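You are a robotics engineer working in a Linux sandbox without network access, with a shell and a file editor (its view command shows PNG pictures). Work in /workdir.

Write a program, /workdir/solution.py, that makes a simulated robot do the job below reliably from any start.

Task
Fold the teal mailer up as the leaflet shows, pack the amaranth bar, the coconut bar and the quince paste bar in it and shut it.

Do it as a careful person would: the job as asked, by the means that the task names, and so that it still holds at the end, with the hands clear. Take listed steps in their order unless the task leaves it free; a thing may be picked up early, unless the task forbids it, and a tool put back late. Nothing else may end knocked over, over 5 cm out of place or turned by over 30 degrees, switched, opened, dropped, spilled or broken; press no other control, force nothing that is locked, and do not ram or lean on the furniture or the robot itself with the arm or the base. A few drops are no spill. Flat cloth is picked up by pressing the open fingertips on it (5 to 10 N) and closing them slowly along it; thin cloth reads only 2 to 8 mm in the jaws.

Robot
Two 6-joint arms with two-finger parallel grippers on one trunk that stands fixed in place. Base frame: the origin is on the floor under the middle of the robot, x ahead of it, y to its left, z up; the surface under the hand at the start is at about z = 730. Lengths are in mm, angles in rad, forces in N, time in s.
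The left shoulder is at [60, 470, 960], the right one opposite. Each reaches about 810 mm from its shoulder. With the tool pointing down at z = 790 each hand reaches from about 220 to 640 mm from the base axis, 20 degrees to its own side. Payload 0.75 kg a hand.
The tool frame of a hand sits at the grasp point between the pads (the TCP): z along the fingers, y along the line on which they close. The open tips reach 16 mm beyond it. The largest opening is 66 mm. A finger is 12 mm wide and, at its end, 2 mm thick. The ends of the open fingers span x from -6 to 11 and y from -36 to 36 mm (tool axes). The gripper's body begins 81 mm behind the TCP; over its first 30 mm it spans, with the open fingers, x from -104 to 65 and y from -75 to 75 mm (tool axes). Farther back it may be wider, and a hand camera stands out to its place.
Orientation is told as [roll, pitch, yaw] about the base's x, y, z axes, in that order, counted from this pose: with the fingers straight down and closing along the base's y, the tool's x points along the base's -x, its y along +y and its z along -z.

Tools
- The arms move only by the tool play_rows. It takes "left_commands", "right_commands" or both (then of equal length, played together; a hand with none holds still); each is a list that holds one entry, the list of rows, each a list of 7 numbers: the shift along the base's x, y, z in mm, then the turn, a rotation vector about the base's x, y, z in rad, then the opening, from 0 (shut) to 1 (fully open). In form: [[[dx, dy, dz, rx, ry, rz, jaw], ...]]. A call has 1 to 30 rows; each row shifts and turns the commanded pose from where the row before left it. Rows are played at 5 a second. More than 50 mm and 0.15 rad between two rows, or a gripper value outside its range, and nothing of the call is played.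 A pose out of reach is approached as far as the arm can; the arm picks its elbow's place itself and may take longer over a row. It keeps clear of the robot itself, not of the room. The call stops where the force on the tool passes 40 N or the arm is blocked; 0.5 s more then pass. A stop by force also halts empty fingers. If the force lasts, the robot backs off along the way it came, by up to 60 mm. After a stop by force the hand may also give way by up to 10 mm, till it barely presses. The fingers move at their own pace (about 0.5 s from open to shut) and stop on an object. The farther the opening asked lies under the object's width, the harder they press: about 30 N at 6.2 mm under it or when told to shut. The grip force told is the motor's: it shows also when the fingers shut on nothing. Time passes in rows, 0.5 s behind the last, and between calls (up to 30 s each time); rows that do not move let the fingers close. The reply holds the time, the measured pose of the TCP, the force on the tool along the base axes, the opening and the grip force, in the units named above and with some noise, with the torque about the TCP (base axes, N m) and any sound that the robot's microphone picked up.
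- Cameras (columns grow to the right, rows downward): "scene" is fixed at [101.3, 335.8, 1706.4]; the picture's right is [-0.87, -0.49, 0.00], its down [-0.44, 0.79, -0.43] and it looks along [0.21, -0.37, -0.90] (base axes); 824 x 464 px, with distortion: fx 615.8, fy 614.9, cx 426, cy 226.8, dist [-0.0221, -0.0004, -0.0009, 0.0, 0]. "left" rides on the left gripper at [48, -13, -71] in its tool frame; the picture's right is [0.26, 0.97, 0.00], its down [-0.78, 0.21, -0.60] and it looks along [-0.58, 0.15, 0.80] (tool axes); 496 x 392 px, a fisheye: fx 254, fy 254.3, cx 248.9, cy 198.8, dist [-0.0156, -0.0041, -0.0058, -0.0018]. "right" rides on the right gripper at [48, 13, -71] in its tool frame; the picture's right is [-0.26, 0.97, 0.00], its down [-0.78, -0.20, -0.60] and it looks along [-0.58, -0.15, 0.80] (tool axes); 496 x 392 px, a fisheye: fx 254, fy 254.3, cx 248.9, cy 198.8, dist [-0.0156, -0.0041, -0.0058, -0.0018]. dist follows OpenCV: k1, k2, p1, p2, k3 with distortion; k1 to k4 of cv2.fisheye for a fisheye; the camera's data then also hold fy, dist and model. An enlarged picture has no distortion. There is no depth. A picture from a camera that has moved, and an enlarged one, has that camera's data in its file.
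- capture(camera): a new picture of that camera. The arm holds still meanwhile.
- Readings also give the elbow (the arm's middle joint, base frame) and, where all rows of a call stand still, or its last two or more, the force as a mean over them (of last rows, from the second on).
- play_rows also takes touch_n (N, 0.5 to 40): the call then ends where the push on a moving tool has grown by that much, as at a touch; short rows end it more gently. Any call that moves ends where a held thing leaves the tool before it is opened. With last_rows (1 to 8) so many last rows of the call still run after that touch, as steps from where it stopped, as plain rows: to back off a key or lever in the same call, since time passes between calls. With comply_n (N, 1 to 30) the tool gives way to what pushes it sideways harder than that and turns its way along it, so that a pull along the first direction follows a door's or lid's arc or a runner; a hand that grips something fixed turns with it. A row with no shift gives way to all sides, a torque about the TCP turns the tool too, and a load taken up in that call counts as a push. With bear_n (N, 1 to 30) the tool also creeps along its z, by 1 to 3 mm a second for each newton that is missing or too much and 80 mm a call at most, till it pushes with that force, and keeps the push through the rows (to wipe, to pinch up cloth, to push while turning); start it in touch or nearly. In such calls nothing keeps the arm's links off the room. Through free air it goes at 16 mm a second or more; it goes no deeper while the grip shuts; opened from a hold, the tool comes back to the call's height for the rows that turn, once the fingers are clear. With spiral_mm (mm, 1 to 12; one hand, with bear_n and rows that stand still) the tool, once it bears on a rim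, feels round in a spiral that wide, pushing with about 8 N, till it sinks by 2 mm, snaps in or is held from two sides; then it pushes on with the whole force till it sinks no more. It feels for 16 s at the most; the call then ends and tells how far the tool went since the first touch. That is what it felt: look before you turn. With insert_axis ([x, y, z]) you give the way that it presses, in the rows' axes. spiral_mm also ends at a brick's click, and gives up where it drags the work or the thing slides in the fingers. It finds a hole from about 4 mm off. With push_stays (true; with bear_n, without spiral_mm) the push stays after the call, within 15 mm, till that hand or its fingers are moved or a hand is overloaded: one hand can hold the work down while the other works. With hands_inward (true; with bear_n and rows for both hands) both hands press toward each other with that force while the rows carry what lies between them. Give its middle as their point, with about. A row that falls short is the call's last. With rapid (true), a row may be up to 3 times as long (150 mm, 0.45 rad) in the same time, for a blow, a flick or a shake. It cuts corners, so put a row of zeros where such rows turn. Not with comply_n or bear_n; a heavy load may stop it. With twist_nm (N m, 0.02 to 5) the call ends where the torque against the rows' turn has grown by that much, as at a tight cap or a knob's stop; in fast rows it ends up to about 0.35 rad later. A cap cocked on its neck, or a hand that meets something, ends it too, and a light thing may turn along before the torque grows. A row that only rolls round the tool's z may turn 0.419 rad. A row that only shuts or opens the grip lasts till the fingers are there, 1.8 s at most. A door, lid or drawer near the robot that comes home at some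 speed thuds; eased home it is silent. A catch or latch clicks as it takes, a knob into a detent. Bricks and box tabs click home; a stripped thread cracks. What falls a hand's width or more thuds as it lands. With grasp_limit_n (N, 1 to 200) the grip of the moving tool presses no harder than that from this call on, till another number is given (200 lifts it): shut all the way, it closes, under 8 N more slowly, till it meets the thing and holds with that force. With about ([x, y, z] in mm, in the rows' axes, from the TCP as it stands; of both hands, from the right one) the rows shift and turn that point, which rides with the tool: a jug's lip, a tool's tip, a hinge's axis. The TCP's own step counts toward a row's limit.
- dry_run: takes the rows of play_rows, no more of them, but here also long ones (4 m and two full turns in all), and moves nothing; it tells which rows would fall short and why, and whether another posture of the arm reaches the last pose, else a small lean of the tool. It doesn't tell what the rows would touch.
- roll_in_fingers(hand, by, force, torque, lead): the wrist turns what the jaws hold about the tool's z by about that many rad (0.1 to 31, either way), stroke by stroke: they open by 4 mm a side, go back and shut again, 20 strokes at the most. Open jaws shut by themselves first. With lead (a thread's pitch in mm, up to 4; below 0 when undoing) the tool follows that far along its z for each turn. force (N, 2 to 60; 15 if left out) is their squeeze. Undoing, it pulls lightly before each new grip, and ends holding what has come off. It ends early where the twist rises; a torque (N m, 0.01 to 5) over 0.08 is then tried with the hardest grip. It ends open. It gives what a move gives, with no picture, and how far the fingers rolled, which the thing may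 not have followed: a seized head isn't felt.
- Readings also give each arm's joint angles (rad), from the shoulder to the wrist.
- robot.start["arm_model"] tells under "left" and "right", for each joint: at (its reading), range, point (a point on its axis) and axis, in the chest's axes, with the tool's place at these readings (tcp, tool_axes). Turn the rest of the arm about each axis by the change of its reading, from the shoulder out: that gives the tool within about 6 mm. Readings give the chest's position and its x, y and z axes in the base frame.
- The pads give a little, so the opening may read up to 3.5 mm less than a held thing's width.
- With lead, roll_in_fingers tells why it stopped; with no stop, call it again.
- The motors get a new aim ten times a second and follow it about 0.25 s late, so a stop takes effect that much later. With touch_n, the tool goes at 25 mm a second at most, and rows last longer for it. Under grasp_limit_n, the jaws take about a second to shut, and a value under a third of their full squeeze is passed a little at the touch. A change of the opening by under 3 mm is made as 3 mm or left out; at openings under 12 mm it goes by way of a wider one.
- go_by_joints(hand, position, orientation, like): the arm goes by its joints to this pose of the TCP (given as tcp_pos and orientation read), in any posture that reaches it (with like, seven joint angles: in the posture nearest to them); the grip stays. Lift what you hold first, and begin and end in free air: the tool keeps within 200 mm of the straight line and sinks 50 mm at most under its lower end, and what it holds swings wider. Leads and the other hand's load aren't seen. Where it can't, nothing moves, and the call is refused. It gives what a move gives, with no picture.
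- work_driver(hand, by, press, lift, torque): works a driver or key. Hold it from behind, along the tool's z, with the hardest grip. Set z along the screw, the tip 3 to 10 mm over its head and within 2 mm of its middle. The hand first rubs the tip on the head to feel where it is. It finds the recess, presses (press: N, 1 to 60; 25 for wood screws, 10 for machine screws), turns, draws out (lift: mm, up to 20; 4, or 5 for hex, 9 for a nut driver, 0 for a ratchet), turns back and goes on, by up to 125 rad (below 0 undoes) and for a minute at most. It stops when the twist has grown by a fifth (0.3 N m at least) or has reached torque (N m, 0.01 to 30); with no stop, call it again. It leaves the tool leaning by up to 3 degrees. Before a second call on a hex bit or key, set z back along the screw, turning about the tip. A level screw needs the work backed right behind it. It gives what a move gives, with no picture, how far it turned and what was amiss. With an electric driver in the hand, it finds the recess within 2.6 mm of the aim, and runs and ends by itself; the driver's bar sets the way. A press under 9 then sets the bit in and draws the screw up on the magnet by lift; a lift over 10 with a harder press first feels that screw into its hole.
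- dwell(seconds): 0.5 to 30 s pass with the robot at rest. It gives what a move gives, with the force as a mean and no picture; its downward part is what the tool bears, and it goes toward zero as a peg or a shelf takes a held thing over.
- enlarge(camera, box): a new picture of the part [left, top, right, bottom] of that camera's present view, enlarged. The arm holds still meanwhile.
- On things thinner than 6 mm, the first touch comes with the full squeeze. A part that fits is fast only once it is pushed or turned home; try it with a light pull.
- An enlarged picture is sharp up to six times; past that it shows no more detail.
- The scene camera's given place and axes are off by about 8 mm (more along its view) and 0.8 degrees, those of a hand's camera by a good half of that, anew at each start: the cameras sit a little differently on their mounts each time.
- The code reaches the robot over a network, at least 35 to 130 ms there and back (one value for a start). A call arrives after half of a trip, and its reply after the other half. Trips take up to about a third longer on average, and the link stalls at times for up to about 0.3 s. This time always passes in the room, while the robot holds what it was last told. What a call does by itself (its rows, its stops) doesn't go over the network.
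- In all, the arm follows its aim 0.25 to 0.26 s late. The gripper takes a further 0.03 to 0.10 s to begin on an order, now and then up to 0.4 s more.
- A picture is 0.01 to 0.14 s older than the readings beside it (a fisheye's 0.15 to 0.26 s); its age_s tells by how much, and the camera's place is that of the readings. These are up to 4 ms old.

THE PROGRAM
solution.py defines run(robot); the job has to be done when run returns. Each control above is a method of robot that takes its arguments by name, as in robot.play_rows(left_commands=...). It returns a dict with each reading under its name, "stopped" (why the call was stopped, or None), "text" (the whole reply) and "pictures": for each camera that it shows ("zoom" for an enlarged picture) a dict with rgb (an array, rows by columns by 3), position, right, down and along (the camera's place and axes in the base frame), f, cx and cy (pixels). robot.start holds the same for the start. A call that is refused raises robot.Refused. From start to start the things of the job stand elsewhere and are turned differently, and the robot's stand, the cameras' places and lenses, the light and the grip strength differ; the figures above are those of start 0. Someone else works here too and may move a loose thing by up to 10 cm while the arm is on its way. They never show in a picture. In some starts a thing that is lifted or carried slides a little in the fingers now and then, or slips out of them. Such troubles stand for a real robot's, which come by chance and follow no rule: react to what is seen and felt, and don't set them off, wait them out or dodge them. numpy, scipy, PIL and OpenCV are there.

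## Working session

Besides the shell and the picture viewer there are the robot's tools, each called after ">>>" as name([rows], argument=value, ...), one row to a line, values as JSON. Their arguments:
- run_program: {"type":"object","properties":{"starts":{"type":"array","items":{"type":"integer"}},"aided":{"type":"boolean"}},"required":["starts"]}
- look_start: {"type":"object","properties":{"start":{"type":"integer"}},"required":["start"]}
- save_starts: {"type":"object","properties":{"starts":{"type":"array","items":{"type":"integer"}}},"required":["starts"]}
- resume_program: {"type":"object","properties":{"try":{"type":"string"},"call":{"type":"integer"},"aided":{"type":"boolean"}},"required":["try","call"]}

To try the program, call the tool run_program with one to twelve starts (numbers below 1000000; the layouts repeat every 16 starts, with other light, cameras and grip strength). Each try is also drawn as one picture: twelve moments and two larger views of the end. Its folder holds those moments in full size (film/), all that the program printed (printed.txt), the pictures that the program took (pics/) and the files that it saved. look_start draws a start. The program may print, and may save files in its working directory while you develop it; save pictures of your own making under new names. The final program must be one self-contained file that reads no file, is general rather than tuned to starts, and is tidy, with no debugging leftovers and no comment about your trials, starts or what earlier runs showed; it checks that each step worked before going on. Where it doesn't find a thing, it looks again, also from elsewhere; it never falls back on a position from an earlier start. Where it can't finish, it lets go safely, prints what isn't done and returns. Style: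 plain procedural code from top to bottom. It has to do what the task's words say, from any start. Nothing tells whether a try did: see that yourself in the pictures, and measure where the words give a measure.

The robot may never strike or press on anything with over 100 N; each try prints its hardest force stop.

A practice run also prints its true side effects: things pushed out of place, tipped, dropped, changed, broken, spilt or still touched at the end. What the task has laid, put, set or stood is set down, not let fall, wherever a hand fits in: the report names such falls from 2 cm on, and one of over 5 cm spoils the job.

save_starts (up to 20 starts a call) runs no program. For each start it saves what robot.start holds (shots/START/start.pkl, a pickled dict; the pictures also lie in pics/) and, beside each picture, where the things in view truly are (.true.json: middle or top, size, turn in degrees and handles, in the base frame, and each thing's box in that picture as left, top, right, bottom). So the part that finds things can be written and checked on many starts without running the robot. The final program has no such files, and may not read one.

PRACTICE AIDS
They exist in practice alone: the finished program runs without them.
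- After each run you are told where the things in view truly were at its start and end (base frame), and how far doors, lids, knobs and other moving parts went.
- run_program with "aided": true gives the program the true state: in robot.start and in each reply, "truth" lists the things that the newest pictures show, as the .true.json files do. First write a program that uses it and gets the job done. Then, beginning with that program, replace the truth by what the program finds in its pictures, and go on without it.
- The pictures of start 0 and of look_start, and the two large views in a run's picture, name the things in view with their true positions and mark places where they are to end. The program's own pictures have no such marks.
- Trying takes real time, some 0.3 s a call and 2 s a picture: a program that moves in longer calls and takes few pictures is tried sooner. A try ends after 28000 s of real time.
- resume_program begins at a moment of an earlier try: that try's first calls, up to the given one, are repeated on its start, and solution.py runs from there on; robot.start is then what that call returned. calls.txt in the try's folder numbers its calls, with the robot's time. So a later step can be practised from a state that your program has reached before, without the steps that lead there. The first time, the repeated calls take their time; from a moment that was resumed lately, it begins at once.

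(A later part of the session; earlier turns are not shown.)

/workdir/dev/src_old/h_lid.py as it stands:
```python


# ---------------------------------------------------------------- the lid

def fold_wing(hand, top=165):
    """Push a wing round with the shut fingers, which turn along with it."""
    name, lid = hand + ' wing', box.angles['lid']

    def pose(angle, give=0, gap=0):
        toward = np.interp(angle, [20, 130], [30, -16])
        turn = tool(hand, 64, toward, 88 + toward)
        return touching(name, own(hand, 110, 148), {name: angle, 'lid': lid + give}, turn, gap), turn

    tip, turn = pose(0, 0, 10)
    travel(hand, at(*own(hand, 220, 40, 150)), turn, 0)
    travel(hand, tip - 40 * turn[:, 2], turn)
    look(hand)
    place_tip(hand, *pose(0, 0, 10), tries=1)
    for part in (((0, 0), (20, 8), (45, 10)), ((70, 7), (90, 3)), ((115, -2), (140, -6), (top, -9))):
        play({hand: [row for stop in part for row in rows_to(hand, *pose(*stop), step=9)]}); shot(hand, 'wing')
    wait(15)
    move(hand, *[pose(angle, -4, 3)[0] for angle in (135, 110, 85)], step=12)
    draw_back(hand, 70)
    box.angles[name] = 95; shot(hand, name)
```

```bash
cd /workdir; cat src/e_drag.py src/f_fold.py
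```

```text
# ---------------------------------------------------------------- moving the mailer on the table

FACING = -np.pi / 2                             # the lid points away from the robot
PLATFORM = 262.                                 # nearer than this the hands meet the robot's platform
TRAILING = 9.                                   # how far a dragging fingertip stays behind its command
# Where the mailer has to lie for the hands to reach it: x, y and yaw.
TUCK_PLACE = np.array([287, -60, FACING])
FRONT_PLACE = np.array([382, -58, FACING])
EAR_PLACE = np.array([368, -52, FACING])
SIDE_PLACES = {LEFT: np.array([372, -64, FACING + .04]), RIGHT: np.array([376, 42, FACING - .05])}
LID_PLACE = np.array([376, 38, FACING])
PACK_PLACE = np.array([375, -42, FACING])
SIDE_SPOTS = [(-178, 30), (178, 30), (-113, 30), (113, 30)]
FLAT_SPOTS = [(-178, 0), (178, 0), (-113, 0), (113, 0), (-100, 80), (100, 80), (0, 236), (0, 160), (-50, -82), (50, -82), (0, 0)]


def in_easy_reach(hand, tip, turn):
    try:
        return joints_for(hand, tip, turn)[1] < SHOULDER_STOP - .05
    except Amiss:
        return False


def pressing_turn(hand, tips):
    """The least outward lean at which the hand reaches all these places; None if there is none."""
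    for lean in (18, 24, 30, 36):
        turn = leaning(lean, 100 * SIDE[hand], 180 - 40 * SIDE[hand])
        if all(tip[0] > PLATFORM + 15 and in_easy_reach(hand, tip, turn) for tip in tips[[0, len(tips) // 2, -1]]):
            return turn
    return None


def drag_plan(centre, angle, spots):
    """For each hand a spot to press, its way and the hand's turn, to slide the mailer to a new place."""
    parts = np.linspace(0, 1, int(max(np.linalg.norm(centre - box.centre) / 9, abs(angle) / .05)) + 2)
    ways = [np.array([box.centre + (centre - box.centre) * part + about_z(angle * part) @ box.turn @ [*spot, 0]
                      for part in parts]) for spot in spots]
    usable = {hand: [(way, turn) for way in ways for turn in [pressing_turn(hand, way)] if turn is not None]
              for hand in SIDE}
    pairs = [(np.linalg.norm(a[0][0] - b[0][0]), {LEFT: a, RIGHT: b}) for a in usable[LEFT] for b in usable[RIGHT]
             if (a[0] - b[0])[:, 1].min() > 110 and np.linalg.norm(a[0][0] - b[0][0]) > 175]
    return max(pairs, key=lambda pair: pair[0])[1] if pairs else None


def drag(plan):
    travel_both({hand: (way[0] + 45 * UP, turn, 0) for hand, (way, turn) in plan.items()})
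    play({hand: rows_to(hand, way[0] + 1.5 * UP, step=12) for hand, (way, _) in plan.items()})
    rows = {}
    for hand, (way, _) in plan.items():
        last = way[-1] - way[-2]
        slack = last * min(TRAILING, 3 * np.linalg.norm(way[-1] - way[0])) / (np.linalg.norm(last) + 1e-6)
        shifts = [np.zeros(3)] * 5 + list(np.diff(way, axis=0)) + [slack / 2] * 2 + [np.zeros(3)]
        rows[hand] = [[*map(float, shift), 0., 0., 0., 0.] for shift in shifts]
    play(rows, bear_n=6)
    play({hand: [[*map(float, 12 * UP - np.array(part[-2][:3]) * .5), 0., 0., 0., 0.]] * 5 for hand, part in rows.items()})
    for hand in SIDE:
        resync(hand)


def off_place(place):
    """The shift and the turn that bring the mailer to this place."""
    return np.append(place[:2] - box.centre[:2], 0), (place[2] - heading(box.turn) + np.pi) % (2 * np.pi) - np.pi


def lies_at(place, near, square):
    shift, angle = off_place(place)
    return np.linalg.norm(shift) < near and abs(angle) < np.radians(square)


def slide_to(place, spots):
    """Unless it lies there, slide the mailer to this place with a fingertip of each hand on it."""
    if lies_at(place, 12, 4):
        return
    for _ in range(8):
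        shift, angle = off_place(place)
        for turned, shifted in ((1, 1), (.5, .5), (.33, .33), (.2, .5), (.3, 0), (0, .5), (.15, 0)):
            centre = box.centre + shifted * shift
            plan = drag_plan(centre, turned * angle, spots) if abs(turned * angle) < 1 else None
            if plan:
                break
        else:
            raise Amiss('the mailer lies where the hands can not slide it')
        drag(plan)
        box.centre, box.turn = centre, about_z(turned * angle) @ box.turn
        stand_aside()
        find_again(80, 30)
        tell(f'dragged {turned} {shifted}')  #D
        if lies_at(place, 9, 3):
            return
    raise Amiss('the mailer does not slide to the working place')


# ---------------------------------------------------------------- fingers on panels

def toe(turn, jaw):
    """From between the fingers' ends to the lowest corner of the lower finger."""
    corners = np.array([(x, y * (jaw * OPENING / 2 + .5), 0) for x in (-5, 5) for y in (-1, 1)]) @ turn.T
    weights = np.exp(2 * (corners[:, 2].min() - corners[:, 2]))
    return weights @ corners / weights.sum()


def hold(hand, spot, turn, force):
    """Press the shut fingertips on a flat part of the mailer."""
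    travel(hand, at(*own(hand, *spot)) - 95 * turn[:, 2], turn, 0)
    look(hand)
    point = at(*own(hand, *spot, HALF_CARD))
    place_tip(hand, point - 9 * turn[:, 2], tries=1)
    touch_down(hand, point - toe(turn, 0), force)


def panel_axes(panel, angles):
    """The directions from a panel's crease to its far edge, and out of its inner face."""
    frame = box.turn @ panel_frames({**box.angles, **angles})[panel][0]
    return frame @ np.cross(UP, PANELS[panel].axis), frame[:, 2]


def toe_to_edge(hand, panel, edge, force):
    """Set the lower finger on the table outside an edge and slide it in till it pushes on the edge."""
    arm, out = arms[hand], box.turn @ np.cross(UP, PANELS[panel].axis)
    reach, foot = toe(arm.turn, arm.jaw), np.array([*on_panel(panel, edge)[:2], table_height()])
    place_tip(hand, foot + 8 * out + 8 * UP - reach)
    arm.offset = arm.offset + (foot[2] - reach[2] - touch_down(hand, foot + 8 * out - reach, 2.5)) * UP
    play({hand: rows_to(hand, push=-6 * UP) + rows_to(hand, foot - reach, push=-2.5 * out - 6 * UP, step=4)
          + rows_to(hand, push=-force * out - 6 * UP)})


def prise(hand, creases, panel, edge, top, force):
    """Push on a flat panel's edge and carry it up; once it has slipped off, it stays a little raised."""
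    toe_to_edge(hand, panel, edge, force)
    reach, rows = toe(arms[hand].turn, arms[hand].jaw), []
    for part in np.linspace(0, 1, 7)[1:]:
        angles = {crease: part * top / len(creases) for crease in creases}
        tip, (out, normal) = on_panel(panel, edge, angles) - reach, panel_axes(panel, angles)
        rows += rows_to(hand, tip, push=force * (.2 * part * normal - (1 + .3 * part) * out), step=6)
    play({hand: rows})
    shot(hand, 'prising')  #D
    move(hand, tip + 12 * (out - normal), push=np.zeros(3), step=14)
    shot(hand, 'prised')  #D


def behind(hand, panel, edge, angles, depth):
    """Where the fingertips are when the lower finger reaches `depth` behind a panel's edge."""
    arm, (out, normal) = arms[hand], panel_axes(panel, angles)
    along = out * (arm.turn[:, 2] @ out) + normal * (arm.turn[:, 2] @ normal)
    point = on_panel(panel, edge, angles) + depth * (unit(along) if along @ normal < 0 else -out)
    return np.array([*point[:2], max(point[2], box.centre[2] + 1)]) - toe(arm.turn, arm.jaw)


def beside(hand, panel, edge, depth, gap):
    """The same for the panel as it is, but `gap` farther out."""
    return behind(hand, panel, edge, {}, depth) + gap * box.turn @ np.cross(UP, PANELS[panel].axis)


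def swing(hand, panel, edge, poses, depths, force, step):
    """Lead the lower finger behind a panel's edge through these sets of crease angles."""
    play({hand: [row for angles, depth in zip(poses, np.broadcast_to(depths, len(poses)))
                 for row in rows_to(hand, behind(hand, panel, edge, angles, depth),
                                    push=force * panel_axes(panel, angles)[1], step=step)]})


def touching(panel, point, angles, turn, gap=0, fingers=(-1, 1)):
    """Where a finger's end is, or both shut, when it lies against a panel's outside and ends over this point."""
    edges = np.array([(x, side * y, -up) for up in range(0, 64, 3) for side in fingers
                      for x in (-5 - .339 * up, 5 + .209 * up) for y in (.088 * up, 1 + .408 * up)])
    edges = edges @ turn.T @ box.turn @ panel_frames({**box.angles, **angles})[panel][0] + point
    over = edges[inside(PANELS[panel].outline, edges), 2]
    return on_panel(panel, point - (over.max(initial=0) + HALF_CARD + gap) * UP, angles)


# ---------------------------------------------------------------- the tuck flap, the front and the back

SPRING_BACK = .62                               # how much of a farther bend stays in a crease


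def survey_edge(panel, edge, height, crease, low, high, step=4):
    """Bring the right hand over a panel's edge, on its outside, and measure a crease from there."""
    place_tip(RIGHT, beside(RIGHT, panel, edge, 0, 12) + height * UP, tries=1, step=20)
    return measure(RIGHT, crease, low, high, step)


def crease_flap(name, edge, turn_at, prising, top, seconds, wanted):
    """With the right hand, prise a flap up and bend it over till it stays at the wanted angle."""
    travel(RIGHT, on_panel(name, prising[0]) + 50 * UP - toe(turn_at(0), 1), turn_at(0), 1)
    angle = measure(RIGHT, name, 0, 120)
    for _ in range(7):
        if angle > wanted - 6:
            return
        if angle < 7:
            prise(RIGHT, [name], name, *prising)
            box.angles[name] = 10
            angle = survey_edge(name, edge, 45, name, 0, 40, 2)
            continue
        arms[RIGHT].turn = turn_at(angle)
        if angle < 12:
            toe_to_edge(RIGHT, name, edge, 4)
        else:
            place_tip(RIGHT, beside(RIGHT, name, edge, 12, 8), tries=1)
        for part in np.array_split(np.linspace(angle + 8, top, 14), 2):
            arms[RIGHT].turn = turn_at(part[0])
            swing(RIGHT, name, edge, [{name: stop} for stop in part], 12, 4, 9)
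        shot(RIGHT, 'bent')  #D
        wait(seconds)
        swing(RIGHT, name, edge - 2 * UP, [{name: stop} for stop in np.linspace(top - 10, 65, 6)], 10, 0, 14)
        lift(RIGHT, 45)
        box.angles[name] = wanted
        angle = measure(RIGHT, name, 0, 120)
        if angle > 50:
            top = min(top + (wanted - angle) / SPRING_BACK, 175)
    if angle < wanted - 6:
        raise Amiss(f'the {name} flap does not stay up')


def crease_tuck():
    """Crease the tuck flap to just under square: so it will press on the front wall and hold the lid shut."""
    slide_to(TUCK_PLACE, FLAT_SPOTS)
    hold(LEFT, (-14, 133), tool(LEFT, 34, -20, -120), 16)
    turn, edge = tool(RIGHT, 28, 0, 180, (8, 90)), np.array([42, 262.9, -HALF_CARD])
    crease_flap('tuck', edge, lambda angle: turn, (edge - (19, 0, 0), 44, 9), TUCK_TOP, .5, TUCK_WANTED)
    lift(LEFT, 40)


def lift_back():
    """Bend the back wall so far that the lid's end stays off the table."""
    slide_to(TUCK_PLACE, SIDE_SPOTS + [(0, 0)])
    hold(LEFT, (25, -4), tool(LEFT, 25, 0, -150), 14)
    turn, edge = tool(RIGHT, 25, 0, 180, (18, 90)), np.array([30, 211.4, -HALF_CARD])
    travel(RIGHT, on_panel('lid', edge) + box.turn @ [0, 14, 76] - toe(turn, 1), turn, 1)
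    look(RIGHT)
    if box.angles.get('back', 0) < 4:
        prise(RIGHT, ['back'], 'lid', edge, 38, 4)
        box.angles['back'] = 7
    first = survey_edge('lid', edge, 72, 'back', 0, 30, 2)
    move(RIGHT, beside(RIGHT, 'lid', edge, 18, 14), step=14)
    angles = np.interp(range(9), [0, 4, 8], [first, first + 20, 70])
    swing(RIGHT, 'lid', edge, [{'back': angle, 'lid': min(10, angle - first)} for angle in angles], 18, 1.5, 14)
    shot(RIGHT, 'bent')  #D
    swing(RIGHT, 'lid', edge, [{'back': angle} for angle in (60, 50, 42)], 18, 0, 25)
    lift(RIGHT, 50)
    box.angles['back'] = 26
    if measure(RIGHT, 'back', 0, 50, 2) < 17:
        raise Amiss('the back wall has not come up')
    lift(LEFT, 70)
    stand_aside()


def raise_front():
    slide_to(FRONT_PLACE, SIDE_SPOTS)
    hold(LEFT, (25, 35), tool(LEFT, 28, 15, -150), 16)
    edge = np.array([42, -110.1, -HALF_CARD])

    def turn_at(angle):
        return tool(RIGHT, 8, 0, 0, (14 if angle < 70 else 19, -90))

    crease_flap('front', edge, turn_at, (edge - (64, 0, 0), 42, 15), 138, 30, 85)
    lift(LEFT, 40)


def raise_back():
    slide_to(FRONT_PLACE, SIDE_SPOTS)
    lift(LEFT, 50)
    hold(LEFT, (125, -10), tool(LEFT, 40, 0, 0), 14)
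    turn, edge, top = tool(RIGHT, 41, 0, 0, (8, 90)), np.array([15, 211.4, -HALF_CARD]), 146
    travel(RIGHT, at(110, 60, 190), turn, 1)
    travel(RIGHT, beside(RIGHT, 'lid', edge, 18, 8) - 70 * turn[:, 2], turn)
    look(RIGHT)
    for _ in range(3):
        first, lid = box.angles['back'], box.angles.get('lid', 0)
        place_tip(RIGHT, beside(RIGHT, 'lid', edge, 18, 8), tries=1)
        angles = np.linspace(first, top, int((top - first) / 8))
        swing(RIGHT, 'lid', edge, [{'back': angle, 'lid': lid + min(10, (angle - first) / 3)} for angle in angles],
              np.interp(angles, [25, 70], [16, 26]), 1.5, 14)
        shot(RIGHT, 'bent')  #D
        wait(20)
        wait(20)
        swing(RIGHT, 'lid', edge - 2 * UP, [{'back': angle} for angle in np.linspace(top - 3, 80, 6)], 20, 0, 20)
        lift(RIGHT, 60)
        box.angles.update(back=84, lid=9)
        if measure(RIGHT, 'back', 20, 110, 3) > 72:
            stand_aside(RIGHT)
            lift(LEFT, 90)
            return
        top += 5
    raise Amiss('the back wall does not stay up')
```

```bash
cd /workdir; cat src/g_sides.py src/h_lid.py
```

```text
# ---------------------------------------------------------------- holding the mailer by its front wall

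def stand_by(hand):
    travel(hand, at(*own(hand, 200, -35, 160)), tool(hand, 30, 0, 135))


def let_go_front():
    if world.holder:
        hand, world.holder = world.holder, None
        move(hand, push=np.zeros(3))
        set_jaw(hand, .4)
        draw_back(hand, 110)
        stand_by(hand)


def grip_front(hand):
    """Take the front wall between the fingers, near this hand's end of it."""
    turn, spot = tool(hand, 37, 0, 180, (2, -90)), own(hand, 31, -97.5)
    travel(hand, at(*own(hand, 120, -70, 150)), turn, .5)
    travel(hand, on_panel('front', spot) - 50 * turn[:, 2], turn)
    look(hand)
    place_tip(hand, on_panel('front', spot), tries=1)
    world.holder = hand
    set_jaw(hand, 0, grasp_limit_n=30)
    if not 1 < world.reply[hand + '_width'] < 5:
        raise Amiss('the fingers have missed the front wall')
    box.centre = box.centre + (on_panel('front', spot) - on_panel('front', spot, {'front': 87})) * [1, 1, 0]
    box.angles['front'] = 87


def hold_front(hand, place):
    """Hold the mailer down by its front wall, and first slide it to this place unless it lies there."""
    if world.holder != hand:
        let_go_front()
        grip_front(hand)
    if not lies_at(place, 12, 4):
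        shift, angle = off_place(place)
        grip, turn = tip_pose(hand, arms[hand].joints)[0] - box.centre, about_z(angle)
        move(hand, push=np.zeros(3))
        move(hand, box.centre + shift + turn @ grip, turn=turn @ arms[hand].turn, step=8)
        box.centre, box.turn = box.centre + shift, turn @ box.turn
    if not arms[hand].push.any():
        move(hand, push=-12 * UP)


# ---------------------------------------------------------------- the ears

def fold_ear(hand, end):
    """Push an ear round with the shut fingers, far enough for it to stay square."""
    name, top = f'{hand} {end} ear', 155
    hold_front(OTHER[hand], EAR_PLACE)
    turn = tool(hand, 45, -27, -54) if end == 'back' else tool(hand, 43, -10, -50)

    def place(angle, gap=0):
        height = 51.5 + np.interp(angle, [30, 110], [12, 34])
        return touching(name, own(hand, 118, height if end == 'back' else -height), {name: angle}, turn, gap)

    travel(hand, place(0, 8) - 70 * turn[:, 2], turn, 0)
    look(hand)
    place_tip(hand, place(0, 8), tries=1)
    move(hand, *map(place, np.linspace(0, top, 8)), step=9)
    shot(hand, 'bent')  #D
    wait(15)
    move(hand, *[place(angle, 3) for angle in (130, 105, 80)], step=12)
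    draw_back(hand, 70)
    box.angles[name] = 90
    if end == 'back':
        measure(hand, 'back', 60, 95, 3)
    if measure(hand, name, 0, 130, 5) < 65:
        raise Amiss(f'the {name} does not stay folded')


def straighten_back(hand):
    """Bring the back wall upright again by a push on the lid."""
    hold_front(OTHER[hand], EAR_PLACE)
    turn = tool(hand, 48, 0, 0, (4, 90))

    def against(angle, gap=0):
        return touching('lid', own(hand, 38, 195), {'back': angle}, turn, gap)

    travel(hand, at(*own(hand, 170, 70, 190)), turn, 0)
    travel(hand, against(60, 6) - 45 * turn[:, 2], turn)
    place_tip(hand, against(60, 6), tries=1)
    move(hand, *map(against, (70, 80, 91)), step=9)
    move(hand, against(78, 3), step=12)
    draw_back(hand, 60)
    box.angles['back'] = 85
    measure(hand, 'back', 60, 100, 3)
    travel(hand, at(*own(hand, 190, 30, 190)), turn)


# ---------------------------------------------------------------- the side walls

def rolled(hand, outer, roll):
    return {hand + ' outer': outer, hand + ' top': .35 * roll, hand + ' inner': .65 * roll}


def latched(hand):
    return {hand + ' outer': 90, hand + ' top': 81, hand + ' inner': 98}


def raise_side(hand):
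    """Prise the side's free edge off the table, get behind it and crease the side wall."""
    hold_front(OTHER[hand], SIDE_PLACES[hand])
    inner, edge = hand + ' inner', own(hand, 205.6, -27, -HALF_CARD)
    for force in (10, 13, 15, 15, None):
        travel(hand, at(*own(hand, 205, -27, 70)), tool(hand, 10, 0, 90), .6)
        measure(hand, inner, 0, 40)
        if in_box(on_panel(inner, edge))[2] > 7:
            break
        if not force:
            raise Amiss(f'the {hand} side does not lift off the table')
        prise(hand, [hand + ' top', inner], inner, edge, 56, force)
        box.angles[inner] = 12
    arms[hand].turn = tool(hand, 18, 0, 88, (3, -90))
    move(hand, beside(hand, inner, edge, 15, 14) + 25 * UP, beside(hand, inner, edge, 15, 14), step=14)
    poses = [(0, 12), (11, 23), (22, 32), (34, 32), (45, 32), (60, 32), (75, 34), (90, 35), (90, 45), (90, 56)]
    swing(hand, inner, edge, [rolled(hand, *pose) for pose in poses], 15, 1.5, 12)
    shot(hand, 'up')  #D
    wait(3)
    swing(hand, inner, edge - 3 * UP, [rolled(hand, *pose) for pose in ((90, 45), (70, 35), (45, 30))], 12, 0, 16)
    lift(hand, 40)
    box.angles.update(rolled(hand, 50, 30))
    look(hand, [rolled(hand, outer, roll) for outer in range(0, 71, 5) for roll in (5, 20, 35)])
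    if box.angles[hand + ' outer'] < 25:
        raise Amiss(f'the {hand} side has not come up')


def roll_side(hand):
    """Stand the side wall up, roll its inner wall over the ears and press it home till the tab clicks."""
    hold_front(OTHER[hand], SIDE_PLACES[hand])
    inner, side, y, clicks = hand + ' inner', SIDE[hand], -18, world.clicks

    def leading(outer, roll, gap=0):
        turn = tool(hand, 20, 0, 90, (np.interp(outer, [50, 86], [2, 10]), -90))
        end = touching(inner, own(hand, 172, y), rolled(hand, outer, roll), turn, gap, (side,))
        return end - side * turn[:, 1] * 14, turn, 28 / OPENING

    def astride(x, z, width, lean):
        turn = tool(hand, lean, 0, 90, (10, -90))
        return at(*own(hand, x, y, z)) - side * turn[:, 1] * width / 2, turn, width / OPENING

    tip, turn, jaw = leading(35, 25, 12)
    travel(hand, tip + box.turn @ own(hand, 22, 0, 60), turn, jaw)
    look(hand)
    place_tip(hand, *leading(35, 25, 12), tries=1)
    play({hand: [row for pose in ((50, 30), (70, 35), (86, 42)) for row in rows_to(hand, *leading(*pose), step=9)]},
         grasp_limit_n=14)
    shot(hand, 'landed')  #D
    for *pose, push in ((71, 72, 28, 20, 5), (70, 61, 28, 20, 9), (70, 49, 24, 14, 9), (69, 38, 21, 6, 7),
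                        (63, 30, 26, 3, 4), (56, 13, 30, 0, 2)):
        play({hand: rows_to(hand, *astride(*pose), push=-push * UP, step=4)})
        shot(hand, 'plunge')  #D
    try:
        play({hand: rows_to(hand, at(*own(hand, 77, y - 4, 16)), jaw=.2, push=np.zeros(3), step=2) + rows_to(hand) * 2},
             grasp_limit_n=30)
    except Amiss:                               # snapping in, the inner wall leaves the fingers, which ends the call
        resync(hand)
        resync(OTHER[hand])
        move(OTHER[hand], push=-12 * UP)
    shot(hand, 'snapped')  #D
    move(hand, at(*own(hand, 80, y - 2, 18)), step=3)
    for grip, outward, down in ((14, 0, 22), (14, 8, 27), (20, 12, 27)):
        if world.clicks == clicks:
            set_jaw(hand, 0, grasp_limit_n=grip)
            move(hand, push=box.turn @ own(hand, outward, 0, -down))
            wait(1)
            shot(hand, 'pinch', [hand + ' top'])  #D
    move(hand, push=np.zeros(3))
    set_jaw(hand, .4)
    box.angles.update(latched(hand))
    anchor(hand)
    move(hand, at(*own(hand, 80, -32, 75)), at(*own(hand, 110, -45, 120)), step=14)
    travel(hand, at(*own(hand, *WALL_VIEW[0])), tool(hand, *WALL_VIEW[1]), 1)
    look(hand, [latched(hand)] + [rolled(hand, outer, roll) for outer in range(40, 81, 8) for roll in (40, 70, 100, 130)])
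    if box.angles[hand + ' outer'] < 84:
        raise Amiss(f'the {hand} wall has sprung open')
    if world.clicks == clicks:
        press_wall(hand, 22)
        shot(hand, 'pressed', [hand + ' top'])  #D
        move(hand, push=np.zeros(3))
        draw_back(hand, 80)
    stand_by(hand)


def lean_lid():
    """Push the lid back a little by the tuck flap's edge: its wing overhangs the way of the side wall."""
    hold_front(RIGHT, SIDE_PLACES[LEFT])
    turn = tool(LEFT, 25, 0, 30)

    def against(lid, gap=0):
        return on_panel('tuck', (-38, 265 + gap, 0), {'lid': lid}) + 14 * turn[:, 2]

    travel(LEFT, at(-150, -35, 160), turn, 0)
    first = measure(LEFT, 'lid', -20, 20, 2)
    if first > -1:
        place_tip(LEFT, against(first, 14), tries=1)
        move(LEFT, *map(against, np.linspace(first, -25, 4)), step=9)
        shot(LEFT, 'bent')  #D
        move(LEFT, against(0, 10), at(-150, -35, 160), step=14)
        box.angles['lid'] = -4
        if measure(LEFT, 'lid', -20, 20, 2) > 3:
            raise Amiss('the lid does not stay back')


def press_wall(hand, force):
    """Press the shut fingertips on the top of this hand's side wall."""
    turn = tool(hand, 40, 0, -90)
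    travel(hand, at(*own(hand, 175, -20, 130)), turn, 0)
    travel(hand, at(*own(hand, 125, 10, 110)), turn)
    look(hand)
    place_tip(hand, at(*own(hand, 81, 10, 68)))
    touch_down(hand, at(*own(hand, 80, 10, 61)), force)


# ---------------------------------------------------------------- the lid

def fold_wing(hand):
    """Push a wing round with the shut fingers, which turn along with it."""
    hold_front(OTHER[hand], LID_PLACE)
    name = hand + ' wing'

    def pose(angle, give=0, gap=0):
        toward = np.interp(angle, [20, 130], [30, -16])
        turn = tool(hand, 64, toward, 88 + toward)
        return touching(name, own(hand, 110, 148), {name: angle, 'lid': box.angles['lid'] + give}, turn, gap), turn

    tip, turn = pose(0, 0, 10)
    travel(hand, at(*own(hand, 220, 40, 150)), turn, 0)
    travel(hand, tip - 40 * turn[:, 2], turn)
    measure(hand, 'lid', -18, 18, 3)
    place_tip(hand, *pose(0, 0, 10), tries=1)
    stops = ((0, 0), (20, 8), (45, 10), (70, 7), (90, 3), (115, -2), (140, -6), (158, -8))
    play({hand: [row for stop in stops for row in rows_to(hand, *pose(*stop), step=9)]})
    shot(hand, 'bent')  #D
    wait(15)
    move(hand, *[pose(angle, -4, 3)[0] for angle in (135, 110, 85)], step=12)
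    draw_back(hand, 70)
    box.angles[name] = 95
    if measure(hand, name, 0, 130, 5) < 85:
        raise Amiss(f'the {name} does not stay folded')
    stand_by(hand)


def open_lid():
    """Bend the lid back by a wing's edge, so that a hand fits into the box."""
    hold_front(RIGHT, LID_PLACE)
    turn = tool(LEFT, 64, 0, 88)

    def against(lid, gap=0):
        return on_panel('left wing', own(LEFT, 131 + gap, 168), {'lid': lid}) + 20 * turn[:, 2]

    travel(LEFT, against(box.angles['lid'], 12) - 90 * turn[:, 2], turn, 0)
    first = measure(LEFT, 'lid', -50, 20, 3)
    place_tip(LEFT, against(first, 12), tries=1)
    move(LEFT, *map(against, np.linspace(first, LID_BACK, 9)), step=9)
    shot(LEFT, 'bent')  #D
    wait(5)
    move(LEFT, *[against(lid, 5) for lid in np.linspace(LID_BACK, -30, 4)], step=12)
    draw_back(LEFT, 90)
    box.angles['lid'] = -45
    if measure(LEFT, 'lid', -70, 20, 3) > -36:
        raise Amiss('the lid does not stay open')
    stand_by(LEFT)
    hold_front(RIGHT, PACK_PLACE)
    let_go_front()
    stand_aside(RIGHT)


def shut_lid():
    """Tip the lid forward, then lead it down between the open fingers, which bend the tuck flap in behind the front wall."""
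    if not lies_at(PACK_PLACE, 16, 6):
        hold_front(RIGHT, PACK_PLACE)
        let_go_front()
    press_wall(LEFT, 10)
    turn = tool(RIGHT, 64, 15, -75)

    def against(lid, gap=0):
        return touching('lid', (48, 185, 0), {'lid': lid}, turn, gap)

    def astride(lid, tuck, wider=0):
        angles = {'lid': lid, 'tuck': tuck}
        back, front = (on_panel(name, (10, y, -HALF_CARD), angles) for name, y in (('lid', 176), ('tuck', 235)))
        span = (back - front) @ box.turn
        width = np.linalg.norm(span) + wider
        return (back - unit(back - front) * width / 2,
                tool(RIGHT, np.interp(lid, [30, 70], [28, 6]), 0, 0, (np.degrees(np.arctan2(span[2], span[1])), -90)), width / OPENING)

    if box.angles['lid'] < 15:
        first = box.angles['lid'] - 10
        travel(RIGHT, against(first, 8) - 110 * turn[:, 2], turn, 0)
        look(RIGHT)
        place_tip(RIGHT, against(first, 8), tries=1)
        move(RIGHT, *map(against, np.linspace(first, 58, 8)), step=10)
        shot(RIGHT, 'tipped')  #D
        move(RIGHT, *[against(lid, 4) for lid in (40, 20)], step=12)
        draw_back(RIGHT, 80)
        box.angles['lid'] = 24
        measure(RIGHT, 'lid', -10, 45, 3)
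    tip, turn, jaw = astride(box.angles['lid'], box.angles['tuck'], 8)
    travel(RIGHT, at(130, 10, 200), turn, jaw)
    travel(RIGHT, tip - 50 * turn[:, 2], turn)
    look(RIGHT)
    place_tip(RIGHT, *astride(box.angles['lid'], box.angles['tuck'], 8), tries=1)
    for stop in ((40, 105), (50, 116), (58, 117), (66, 117), (70, 108, 10), (78, 100, 18), (90, 90, 14)):
        play({RIGHT: rows_to(RIGHT, *astride(*stop), step=5)})
        shot(RIGHT, f'lid {stop}')  #D
    move(RIGHT, push=-8 * UP)
    shot(RIGHT, 'down')  #D
    checkpoint('shut')  #D
    wait(30)
    move(RIGHT, push=np.zeros(3))
    lift(RIGHT, 28, 6)
    draw_back(RIGHT, 70)
    box.angles.update(lid=90, tuck=90)
    if measure(RIGHT, 'lid', 30, 94, 3) < 83:
        raise Amiss('the lid does not stay shut')
    move(LEFT, push=np.zeros(3))
    draw_back(LEFT, 90)
    stand_aside()
```

```bash
cd /workdir; cat src/i_bars.py src/j_pack.py src/k_main.py
```

```text
# ---------------------------------------------------------------- finding the bars

BAR_HEIGHT = 16.
OUTLOOKS = [(440, 130, 0, 90), (440, 220, 0, 90), (520, 150, 25, 130), (320, 170, 0, 130), (450, 30, 22, 120), (300, 40, 0, 150)]
BARS = {'amaranth bar': SimpleNamespace(size=np.array([90., 36]), hues=(.55, 9), end_hue=.9),
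        'coconut bar': SimpleNamespace(size=np.array([90., 32]), hues=(-9, -.15), end_hue=-.45),
        'quince paste bar': SimpleNamespace(size=np.array([80., 36]), hues=(-.2, 9), end_hue=.35)}


def level_of(name):
    """How many bars lie under this one."""
    return 1 + level_of(world.set_on[name]) if name in world.set_on else 0


def footprint(size, yaw):
    """A rectangle's share of each cell, on a small grid round its middle."""
    cells = (np.stack(np.indices((41, 41)), -1) - 20) * GRID_STEP @ about_z(yaw)[:2, :2]
    return np.clip((np.divide(size, 2) - np.abs(cells)) / GRID_STEP + .5, 0, 1).prod(2).astype(np.float32)


def frame(outer, inner, yaw):
    """Weights that take the mean over a rectangle without its middle."""
    weights = footprint(outer, yaw) - footprint(inner, yaw)
    return weights / weights.sum()


def summed(image, pattern):
    return cv2.filter2D(image.astype(np.float32), -1, pattern, borderType=cv2.BORDER_CONSTANT)


def fit_bar(picture, camera, colour, size, start):
    """Refine a bar's x, y, yaw and height over the table; gives them and the share of its outline that fits."""
    rim = np.array([(u, v, 0, 0, np.sign(v), 0) for v in (-.5, .5) for u in np.linspace(-.42, .42, 10)]
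                   + [(u, v, 0, np.sign(u), 0, 0) for u in (-.5, .5) for v in np.linspace(-.35, .35, 6)]) * [*size, 1, 1, 1, 1]

    def outline(x):
        points, out = rim[:, :3] @ about_z(x[2]).T + [x[0], x[1], table_height() + x[3]], rim[:, 3:] @ about_z(x[2]).T
        points[:, 2] += BAR_HEIGHT * (((camera[0] - points) * out).sum(1) < 0)
        pixels = project(picture, points, camera)
        tangent = project(picture, points + np.cross(UP, out), camera) - pixels
        return pixels, np.column_stack([-tangent[:, 1], tangent[:, 0]]) / np.linalg.norm(tangent, axis=1)[:, None]

    def misses(x):
        return ((outline(x)[0] - targets) * outward).sum(1)[found] / scale

    distance = np.linalg.norm([*start[:2], table_height() + start[3]] - camera[0])
    scale, pose = picture['f'] / distance, start
    for reach in (10, 5, 2.5):
        pixels, outward = outline(pose)
        ways = find_edges(colour, pixels, outward, np.full(len(rim), max(reach * scale, 2.5)))
        targets = pixels + outward * np.nan_to_num(ways)[:, None]
        found = ~np.isnan(ways) & (sample(picture['free'], (targets + 2 * outward)[None])[0] > distance)
        pose = least_squares(lambda x: np.r_[misses(x), (x - start) / [20, 20, .2, 3]], pose,
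                             loss='cauchy', x_scale=[1, 1, .02, 2]).x
    return pose, (np.abs(misses(pose)) < .8 + 1 / scale).sum() / len(rim)


def laid_out(image, picture, camera, height):
    return from_above(np.where(picture['free'] < 9999, np.nan, image).astype(np.float32), picture, camera, height)


def bare_table(picture, camera):
    """Per cell: 1 where the picture shows the bare table or the mailer, 0 where something else, nan where nothing."""
    channels = np.array(picture['channels'])
    bright = np.log(channels.mean(0) + 30)
    even = cv2.morphologyEx(bright, cv2.MORPH_GRADIENT, np.ones((3, 3))) < .13
    grey = np.ptp(channels, axis=0) < .14 * (channels.max(0) + 25)
    return laid_out((even & grey) | (picture['teal'][1] > .2), picture, camera, table_height())


def bar_in(picture, camera, name):
    """A bar's x, y, yaw and height in a picture, and a mark for them: about 1.3 for a clear view, 0 if it is not seen."""
    (_, green, blue), bar = picture['channels'], BARS[name]
    hue = (green - blue) / picture['warm'][0].clip(1)
    colour = [image * ((hue > bar.hues[0]) & (hue < bar.hues[1])) for image in picture['warm']]
    cluttered = np.nan_to_num(1 - bare_table(picture, camera), nan=.4)
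    yaws, found = np.radians(np.arange(0, 180, 10)), [(None, 0)]
    for level in {level_of(name), 0}:
        amount, share, yellow = (np.nan_to_num(laid_out(image, picture, camera, table_height() + (level + .7) * BAR_HEIGHT))
                                 for image in (*colour, hue * colour[0]))
        scores = [summed(share.clip(0, .4), frame((86, 35), (62, 19), yaw) - frame((112, 57), (96, 43), yaw))
                  - .2 * summed(cluttered, frame((135, 85), (115, 65), yaw)) for yaw in yaws]
        best = np.max(scores, 0) * (np.linalg.norm(GRID - camera[0][:2], axis=2) < 380)
        for cell in map(tuple, np.argwhere((best > .08) & (best == cv2.dilate(best, np.ones((13, 13), np.uint8))))):
            yaw = yaws[np.argmax([score[cell] for score in scores])]
            ends, label = frame((80, 22), (56, 22), yaw), frame((36, 12), (0, 0), yaw)
            end_hue = summed(yellow, ends)[cell] / max(summed(amount, ends)[cell], 1)
            if (bar is min(BARS.values(), key=lambda bar: abs(bar.end_hue - end_hue))
                    and summed(share, label)[cell] < .8 * summed(share, ends)[cell]):
                pose, fitting = fit_bar(picture, camera, colour, bar.size, np.array([*GRID[cell], yaw, level * BAR_HEIGHT]))
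                found.append((pose, fitting + best[cell] - .1 * (level != level_of(name))))
    pose, mark = max(found, key=lambda pair: pair[1])
    return pose, mark * (mark > .8)


def find_bars():
    """Look over the table till all bars that lie open are seen; gives their poses and the cells of bare table."""
    names, found, maps = [name for name in BARS if name not in [*world.packed, *world.set_on.values()]], {}, []
    for x, y, lean, side in OUTLOOKS:
        travel(LEFT, np.array([x, y, 990. - lean]), leaning(lean, side, side), 1)
        picture, camera = hand_view(LEFT)
        maps.append(bare_table(picture, camera))
        for name in names:
            pose, mark = bar_in(picture, camera, name)
            if mark > found.get(name, (0, 0))[1]:
                found[name] = pose[:3], mark
        if len(maps) > 1 and all(found.get(name, (0, 0))[1] > 1 for name in names):
            break
    for name in names:
        if name not in found:
            raise Amiss(f'the {name} is not to be seen')
    return {name: pose for name, (pose, _) in found.items()}, table_top(maps)


def table_top(maps):
    """The largest bare patch in these maps, with what lies on it."""
    bare = np.nansum(maps, 0) > .6 * np.isfinite(maps).sum(0)
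    bare = cv2.morphologyEx(bare.astype(np.uint8), cv2.MORPH_OPEN, np.ones((7, 7), np.uint8))
    labels = cv2.connectedComponents(cv2.morphologyEx(bare, cv2.MORPH_CLOSE, np.ones((3, 3), np.uint8)))[1]
    return labels == np.bincount(labels[labels > 0], minlength=1).argmax()


# ---------------------------------------------------------------- moving the bars

OPEN_BOX = {'front': 86, 'back': 90, 'lid': -42, 'tuck': 85, 'left wing': 95, 'right wing': 95,
            **latched(LEFT), **latched(RIGHT), **{name: 90 for name in PANELS if 'ear' in name}}
OPEN_BOX_POINTS = edge_points(OPEN_BOX)[0][::5] @ about_z(FACING).T + [*PACK_PLACE[:2], TABLE]
LEVEL_LEANS = (22, 32, 40)                      # how far the hand may lean to set a bar on the floor, on one bar, on two
HAND_ROOM = [((-32, -62, -90), (32, 62, 0)), ((-36, -92, -200), (36, 92, -62)), ((-128, -45, -200), (78, 45, -60))]
GRIP_HEIGHT = 2.5                               # of the fingertips' lowest corner over a bar's underside


def cells_under(polygons):
    cells = np.zeros(GRID.shape[:2], np.uint8)
    for polygon in polygons:
        cv2.fillPoly(cells, [np.round((polygon - GRID[0, 0])[:, ::-1] / GRID_STEP).astype(np.int32)], 1)
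    return cells > 0


def rectangle(pose, size):
    return pose[:2] + np.array([(-.5, -.5), (.5, -.5), (.5, .5), (-.5, .5)]) * size @ about_z(pose[2])[:2, :2].T


def work_zone():
    """The cells that the blank will cover on its way, and the fingers beside its left edge."""
    stations = [(*box.centre[:2], FACING - off_place(TUCK_PLACE)[1]), TUCK_PLACE, FRONT_PLACE, EAR_PLACE]
    poses = np.vstack([np.linspace(start, end, 16) for start, end in zip(stations, stations[1:])])
    return cells_under([pose[:2] + panel.outline @ about_z(pose[2])[:2, :2].T for pose in poses for panel in PANELS.values()]
                       + [rectangle(SIDE_PLACES[LEFT] + (-35, 222, 0), (40, 40))])


def bar_turn(pose, lean, side_lean=0):
    """The hand across a bar, leant along it and beside it towards the shoulder."""
    home = np.degrees(np.arctan2(*(shoulder(LEFT)[:2] - pose[:2])[::-1]))
    along, across = (home + (np.degrees(pose[2]) + turn - home + 90) % 180 - 90 for turn in (0, 90))
    return tilt(side_lean, across) @ leaning(lean, along, along)


def grip_point(place, turn, level):
    """Where the fingertips are when they hold a bar whose middle is over this place."""
    foot = np.array([*place[:2], table_height() + level * BAR_HEIGHT + GRIP_HEIGHT])
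    return foot + turn[:, 2] * [4, 4, 0] - toe(turn, .55) * UP


def can_take(pose, turn, obstacles, level=0):
    tip = grip_point(pose, turn, level)
    near = (obstacles - tip) @ turn + TIP
    return (in_easy_reach(LEFT, tip, turn) and in_easy_reach(LEFT, tip - 90 * turn[:, 2], turn)
            and not any(((near > low) & (near < high)).all(1).any() for low, high in HAND_ROOM))


def packing_lean(pose):
    """The least lean at which a bar can be taken beside the open box and set down in it."""
    return next((lean for lean in range(14, 41, 2) if can_take(pose, bar_turn(pose, lean), OPEN_BOX_POINTS)), 99)


def free_places(name, bars, table, zone, limit):
    """Goals outside the zone from which a bar can be packed with no more than this lean, the snuggest first."""
    size, places = BARS[name].size, []
    barred = (zone | ~(table | cells_under([rectangle(bars[name], size + 24)])) | (GRID[..., 0] < PLATFORM)
              | cells_under([rectangle(bars[other], BARS[other].size + (8, 30)) for other in bars if other != name]))
    for yaw in np.radians(np.arange(0, 180, 15)):
        snug, free = summed(barred, footprint(size + 50, yaw)), summed(barred, footprint(size + 26, yaw)) < 1
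        places += [(snug[cell], *GRID[cell], yaw) for cell in zip(*np.nonzero(free))
                   if np.linalg.norm(GRID[cell] - shoulder(LEFT)[:2]) < 670]
    for _, *pose in sorted(places, reverse=True)[:600]:
        if packing_lean(np.array(pose)) <= limit:
            yield np.array(pose), None


def carrying_turns(name, pose, goal, level):
    """The least leant turns with which the hand can take a bar and set it down at the goal, or None."""
    obstacles = edge_points(box.angles)[0][::5] @ box.turn.T + box.centre
    spin = about_z(heading(bar_turn(goal, 0)) - heading(bar_turn(pose, 0)))
    for side_lean in (0, 5, 10):
        for lean in range(0, 41, 8):
            turn = bar_turn(pose, lean, side_lean)
            if can_take(pose, turn, obstacles, level_of(name)) and can_take(goal, spin @ turn, obstacles, level):
                return turn, spin @ turn
    return None


def sight_bar(name, pose, turn):
    """Look at a bar from where the hand will come down on it; gives its exact pose."""
    travel(LEFT, grip_point(pose, turn, level_of(name)) - 90 * turn[:, 2], turn, 1)
    arms[LEFT].offset = np.zeros(3)
    seen, mark = bar_in(*hand_view(LEFT), name)
    saw_bar(name, seen, mark)  #D
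    if not mark or np.linalg.norm(seen[:2] - pose[:2]) > 25 or abs(np.sin(seen[2] - pose[2])) > .3:
        raise Amiss(f'the {name} is no longer where it was seen')
    if level_of(name) and seen[3] < BAR_HEIGHT / 2:
        del world.set_on[name]
    arms[LEFT].offset = np.clip(level_of(name) * BAR_HEIGHT - seen[3], -5, 5) * UP
    return np.array([*seen[:2], pose[2] + np.arctan(np.tan(seen[2] - pose[2]))])


def take_bar(name, pose, turn):
    seen, width = sight_bar(name, pose, turn), BARS[name].size[1]
    turn = about_z(seen[2] - pose[2]) @ turn
    tip = grip_point(seen, turn, level_of(name))
    place_tip(LEFT, tip - 30 * turn[:, 2], turn, (width + 20) / OPENING, tries=1)
    place_tip(LEFT, tip)
    set_jaw(LEFT, 0, grasp_limit_n=4)
    bar_shot(name, 'gripped')  #D
    world.carried, world.taken_at = name, (tip, turn)
    check_load()


def holds_bar():
    return abs(world.reply['left_width'] - BARS[world.carried].size[1]) < 6


def check_load():
    if not holds_bar():
        raise Amiss(f'the {world.carried} is not in the fingers')


def set_down(tip):
    """Lower the carried bar till it stands, open the fingers a little and leave."""
    place_tip(LEFT, tip + 7 * UP, tries=1, step=10)
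    check_load()
    touch_down(LEFT, tip + UP, .5)
    bar_shot(world.carried, 'down')  #D
    set_jaw(LEFT, (world.reply['left_width'] + 9) / OPENING)
    name, world.carried = world.carried, None
    draw_back(LEFT, 90, 12)
    bar_shot(name, 'left')  #D


def move_bar(name, bars, goals):
    """Carry a bar to the first goal that can be reached: a pose, and the bar that lies there or None."""
    for goal, under in goals:
        level = level_of(under) + 1 if under else 0
        turns = carrying_turns(name, bars[name], goal, level)
        if turns:
            break
    else:
        raise Amiss(f'there is no handy place for the {name}')
    if under:
        goal = sight_bar(under, goal, turns[1])
    take_bar(name, bars[name], turns[0])
    tip, height = grip_point(goal, turns[1], level), 16 + BAR_HEIGHT * (1 + max(map(level_of, BARS)))
    lift(LEFT, height, 12)
    move(LEFT, tip + (height - level * BAR_HEIGHT) * UP, turn=turns[1], step=16)
    set_down(tip)
    world.set_on.pop(name, None)
    if under:
        world.set_on[name] = under


def stands_out(name, under):
    """Whether a bar's ends can be told by their colour from a bar under it."""
    return not BARS[name].hues[0] < BARS[under].end_hue < BARS[name].hues[1]


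def clear_work_zone():
    """Set the bars that are in the blank's way aside: on the table where there is room, else on another bar."""
    zone = work_zone()
    for _ in range(2 * len(BARS)):
        bars, table = find_bars()
        in_way = [name for name in bars if (zone & cells_under([rectangle(bars[name], BARS[name].size + 10)])).any()]
        if not in_way:
            return stand_aside(LEFT)
        name = max(in_way, key=lambda name: bars[name][0])
        move_bar(name, bars, chain(free_places(name, bars, table, zone, LEVEL_LEANS[0]),
                                   [(bars[other], other) for other in bars if other not in in_way and stands_out(name, other)],
                                   free_places(name, bars, table, zone, LEVEL_LEANS[-1])))
    raise Amiss('bars are still in the way')


def take_next_bar(limit):
    """Take the bar that lies handiest; if it needs more lean than this, first bring it nearer."""
    for _ in range(3):
        bars, table = find_bars()
        name = min(bars, key=lambda name: packing_lean(bars[name]))
        lean = packing_lean(bars[name])
        if lean <= limit:
            take_bar(name, bars[name], bar_turn(bars[name], lean))
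            return lean
        zone = cells_under([rectangle(np.append(box.centre[:2], 0), (420, 260))])
        move_bar(name, bars, free_places(name, bars, table, zone, LEVEL_LEANS[0]))
    raise Amiss('no bar lies handy')


def pack_bar():
    """Set one more bar in the middle of the box, on those that are there."""
    level = len(world.packed)
    turn = tool(LEFT, take_next_bar(LEVEL_LEANS[level]), 0, 0)
    name = world.carried
    anchor(LEFT)
    tip = tip_pose(LEFT)[0]
    move(LEFT, np.array([*(tip - 40 * arms[LEFT].turn[:, 2])[:2], table_height() + 78]), step=14)
    move(LEFT, at(-150, -22, 78), turn=turn, step=16)
    check_load()
    move(LEFT, at(-20, -22, 78), step=16)
    look(LEFT)
    turn = tool(LEFT, np.degrees(np.arccos(-turn[2, 2])), 0, 0)
    tip = grip_point(at(0, -2, 0), turn, level) + 2 * HALF_CARD * UP
    place_tip(LEFT, tip - (box.centre[2] + 66 - tip[2]) * turn[:, 2] / -turn[2, 2] * [.4, .4, 1], turn, tries=1)
    set_down(tip)
    world.set_on.pop(name, None)
    world.packed.append(name)
    move(LEFT, at(-150, -22, 120), step=25)


# ---------------------------------------------------------------- the job

STEPS = [('find the mailer', survey),
         ('make room on the table', clear_work_zone),
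         ('crease the tuck flap', crease_tuck),
         ('lift the lid off the table', lift_back),
         ('raise the front', raise_front),
         ('raise the back', raise_back),
         ('fold the right back ear', fold_ear, RIGHT, 'back'),
         ('fold the right front ear', fold_ear, RIGHT, 'front'),
         ('fold the left back ear', fold_ear, LEFT, 'back'),
         ('fold the left front ear', fold_ear, LEFT, 'front'),
         ('set the back upright', straighten_back, LEFT),
         ('raise the left side', raise_side, LEFT),
         ('roll the left side over', roll_side, LEFT),
         ('lean the lid clear of the right side', lean_lid),
         ('raise the right side', raise_side, RIGHT),
         ('roll the right side over', roll_side, RIGHT),
         ('fold the right wing', fold_wing, RIGHT),
         ('fold the left wing', fold_wing, LEFT),
         ('open the lid wide', open_lid),
         ('pack the first bar', pack_bar),
         ('pack the second bar', pack_bar),
         ('pack the third bar', pack_bar),
         ('shut the lid', shut_lid)]


def clear_hands():
    """Let go of everything, a bar where it was taken, and bring both hands out of the way."""
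    for hand in SIDE:
        resync(hand)
    if world.carried and holds_bar():
        tip, turn = world.taken_at
        move(LEFT, np.array([*tip_pose(LEFT)[0][:2], table_height() + 78]))
        move(LEFT, np.array([*tip[:2], table_height() + 78]), turn=turn, step=16)
        set_down(tip)
    world.set_on.pop(world.carried, None)
    if world.holder:
        set_jaw(world.holder, .4)
    world.holder = world.carried = None
    for hand in SIDE:
        if tip_pose(hand)[0][2] < table_height() + 150:
            draw_back(hand, 100)
        if np.linalg.norm(in_box(tip_pose(hand)[0])[:2]) < 200 and box.angles.get('back', 0) > 45:
            stand_by(hand)
    stand_aside()


def attempt(goal, step, *details):
    """Do a step; if something is amiss, clear the hands, find the mailer anew and try again."""
    for _ in range(4):
        try:
            step(*details)
            return True
        except (Amiss, world.robot.Refused) as trouble:
            print(f'{goal}: {trouble}')
            amiss(goal, trouble)  #D
            clear_hands()
            find_again(130, 30)
    return False


def run(robot):
    begin(robot)
    done = 0
    try:
        while done < len(STEPS) and attempt(*STEPS[done]):
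            done += 1
    except (Amiss, robot.Refused) as trouble:
        print(trouble)
    if done < len(STEPS):
        print('Not done:', '; '.join(goal for goal, *_ in STEPS[done:]))
```

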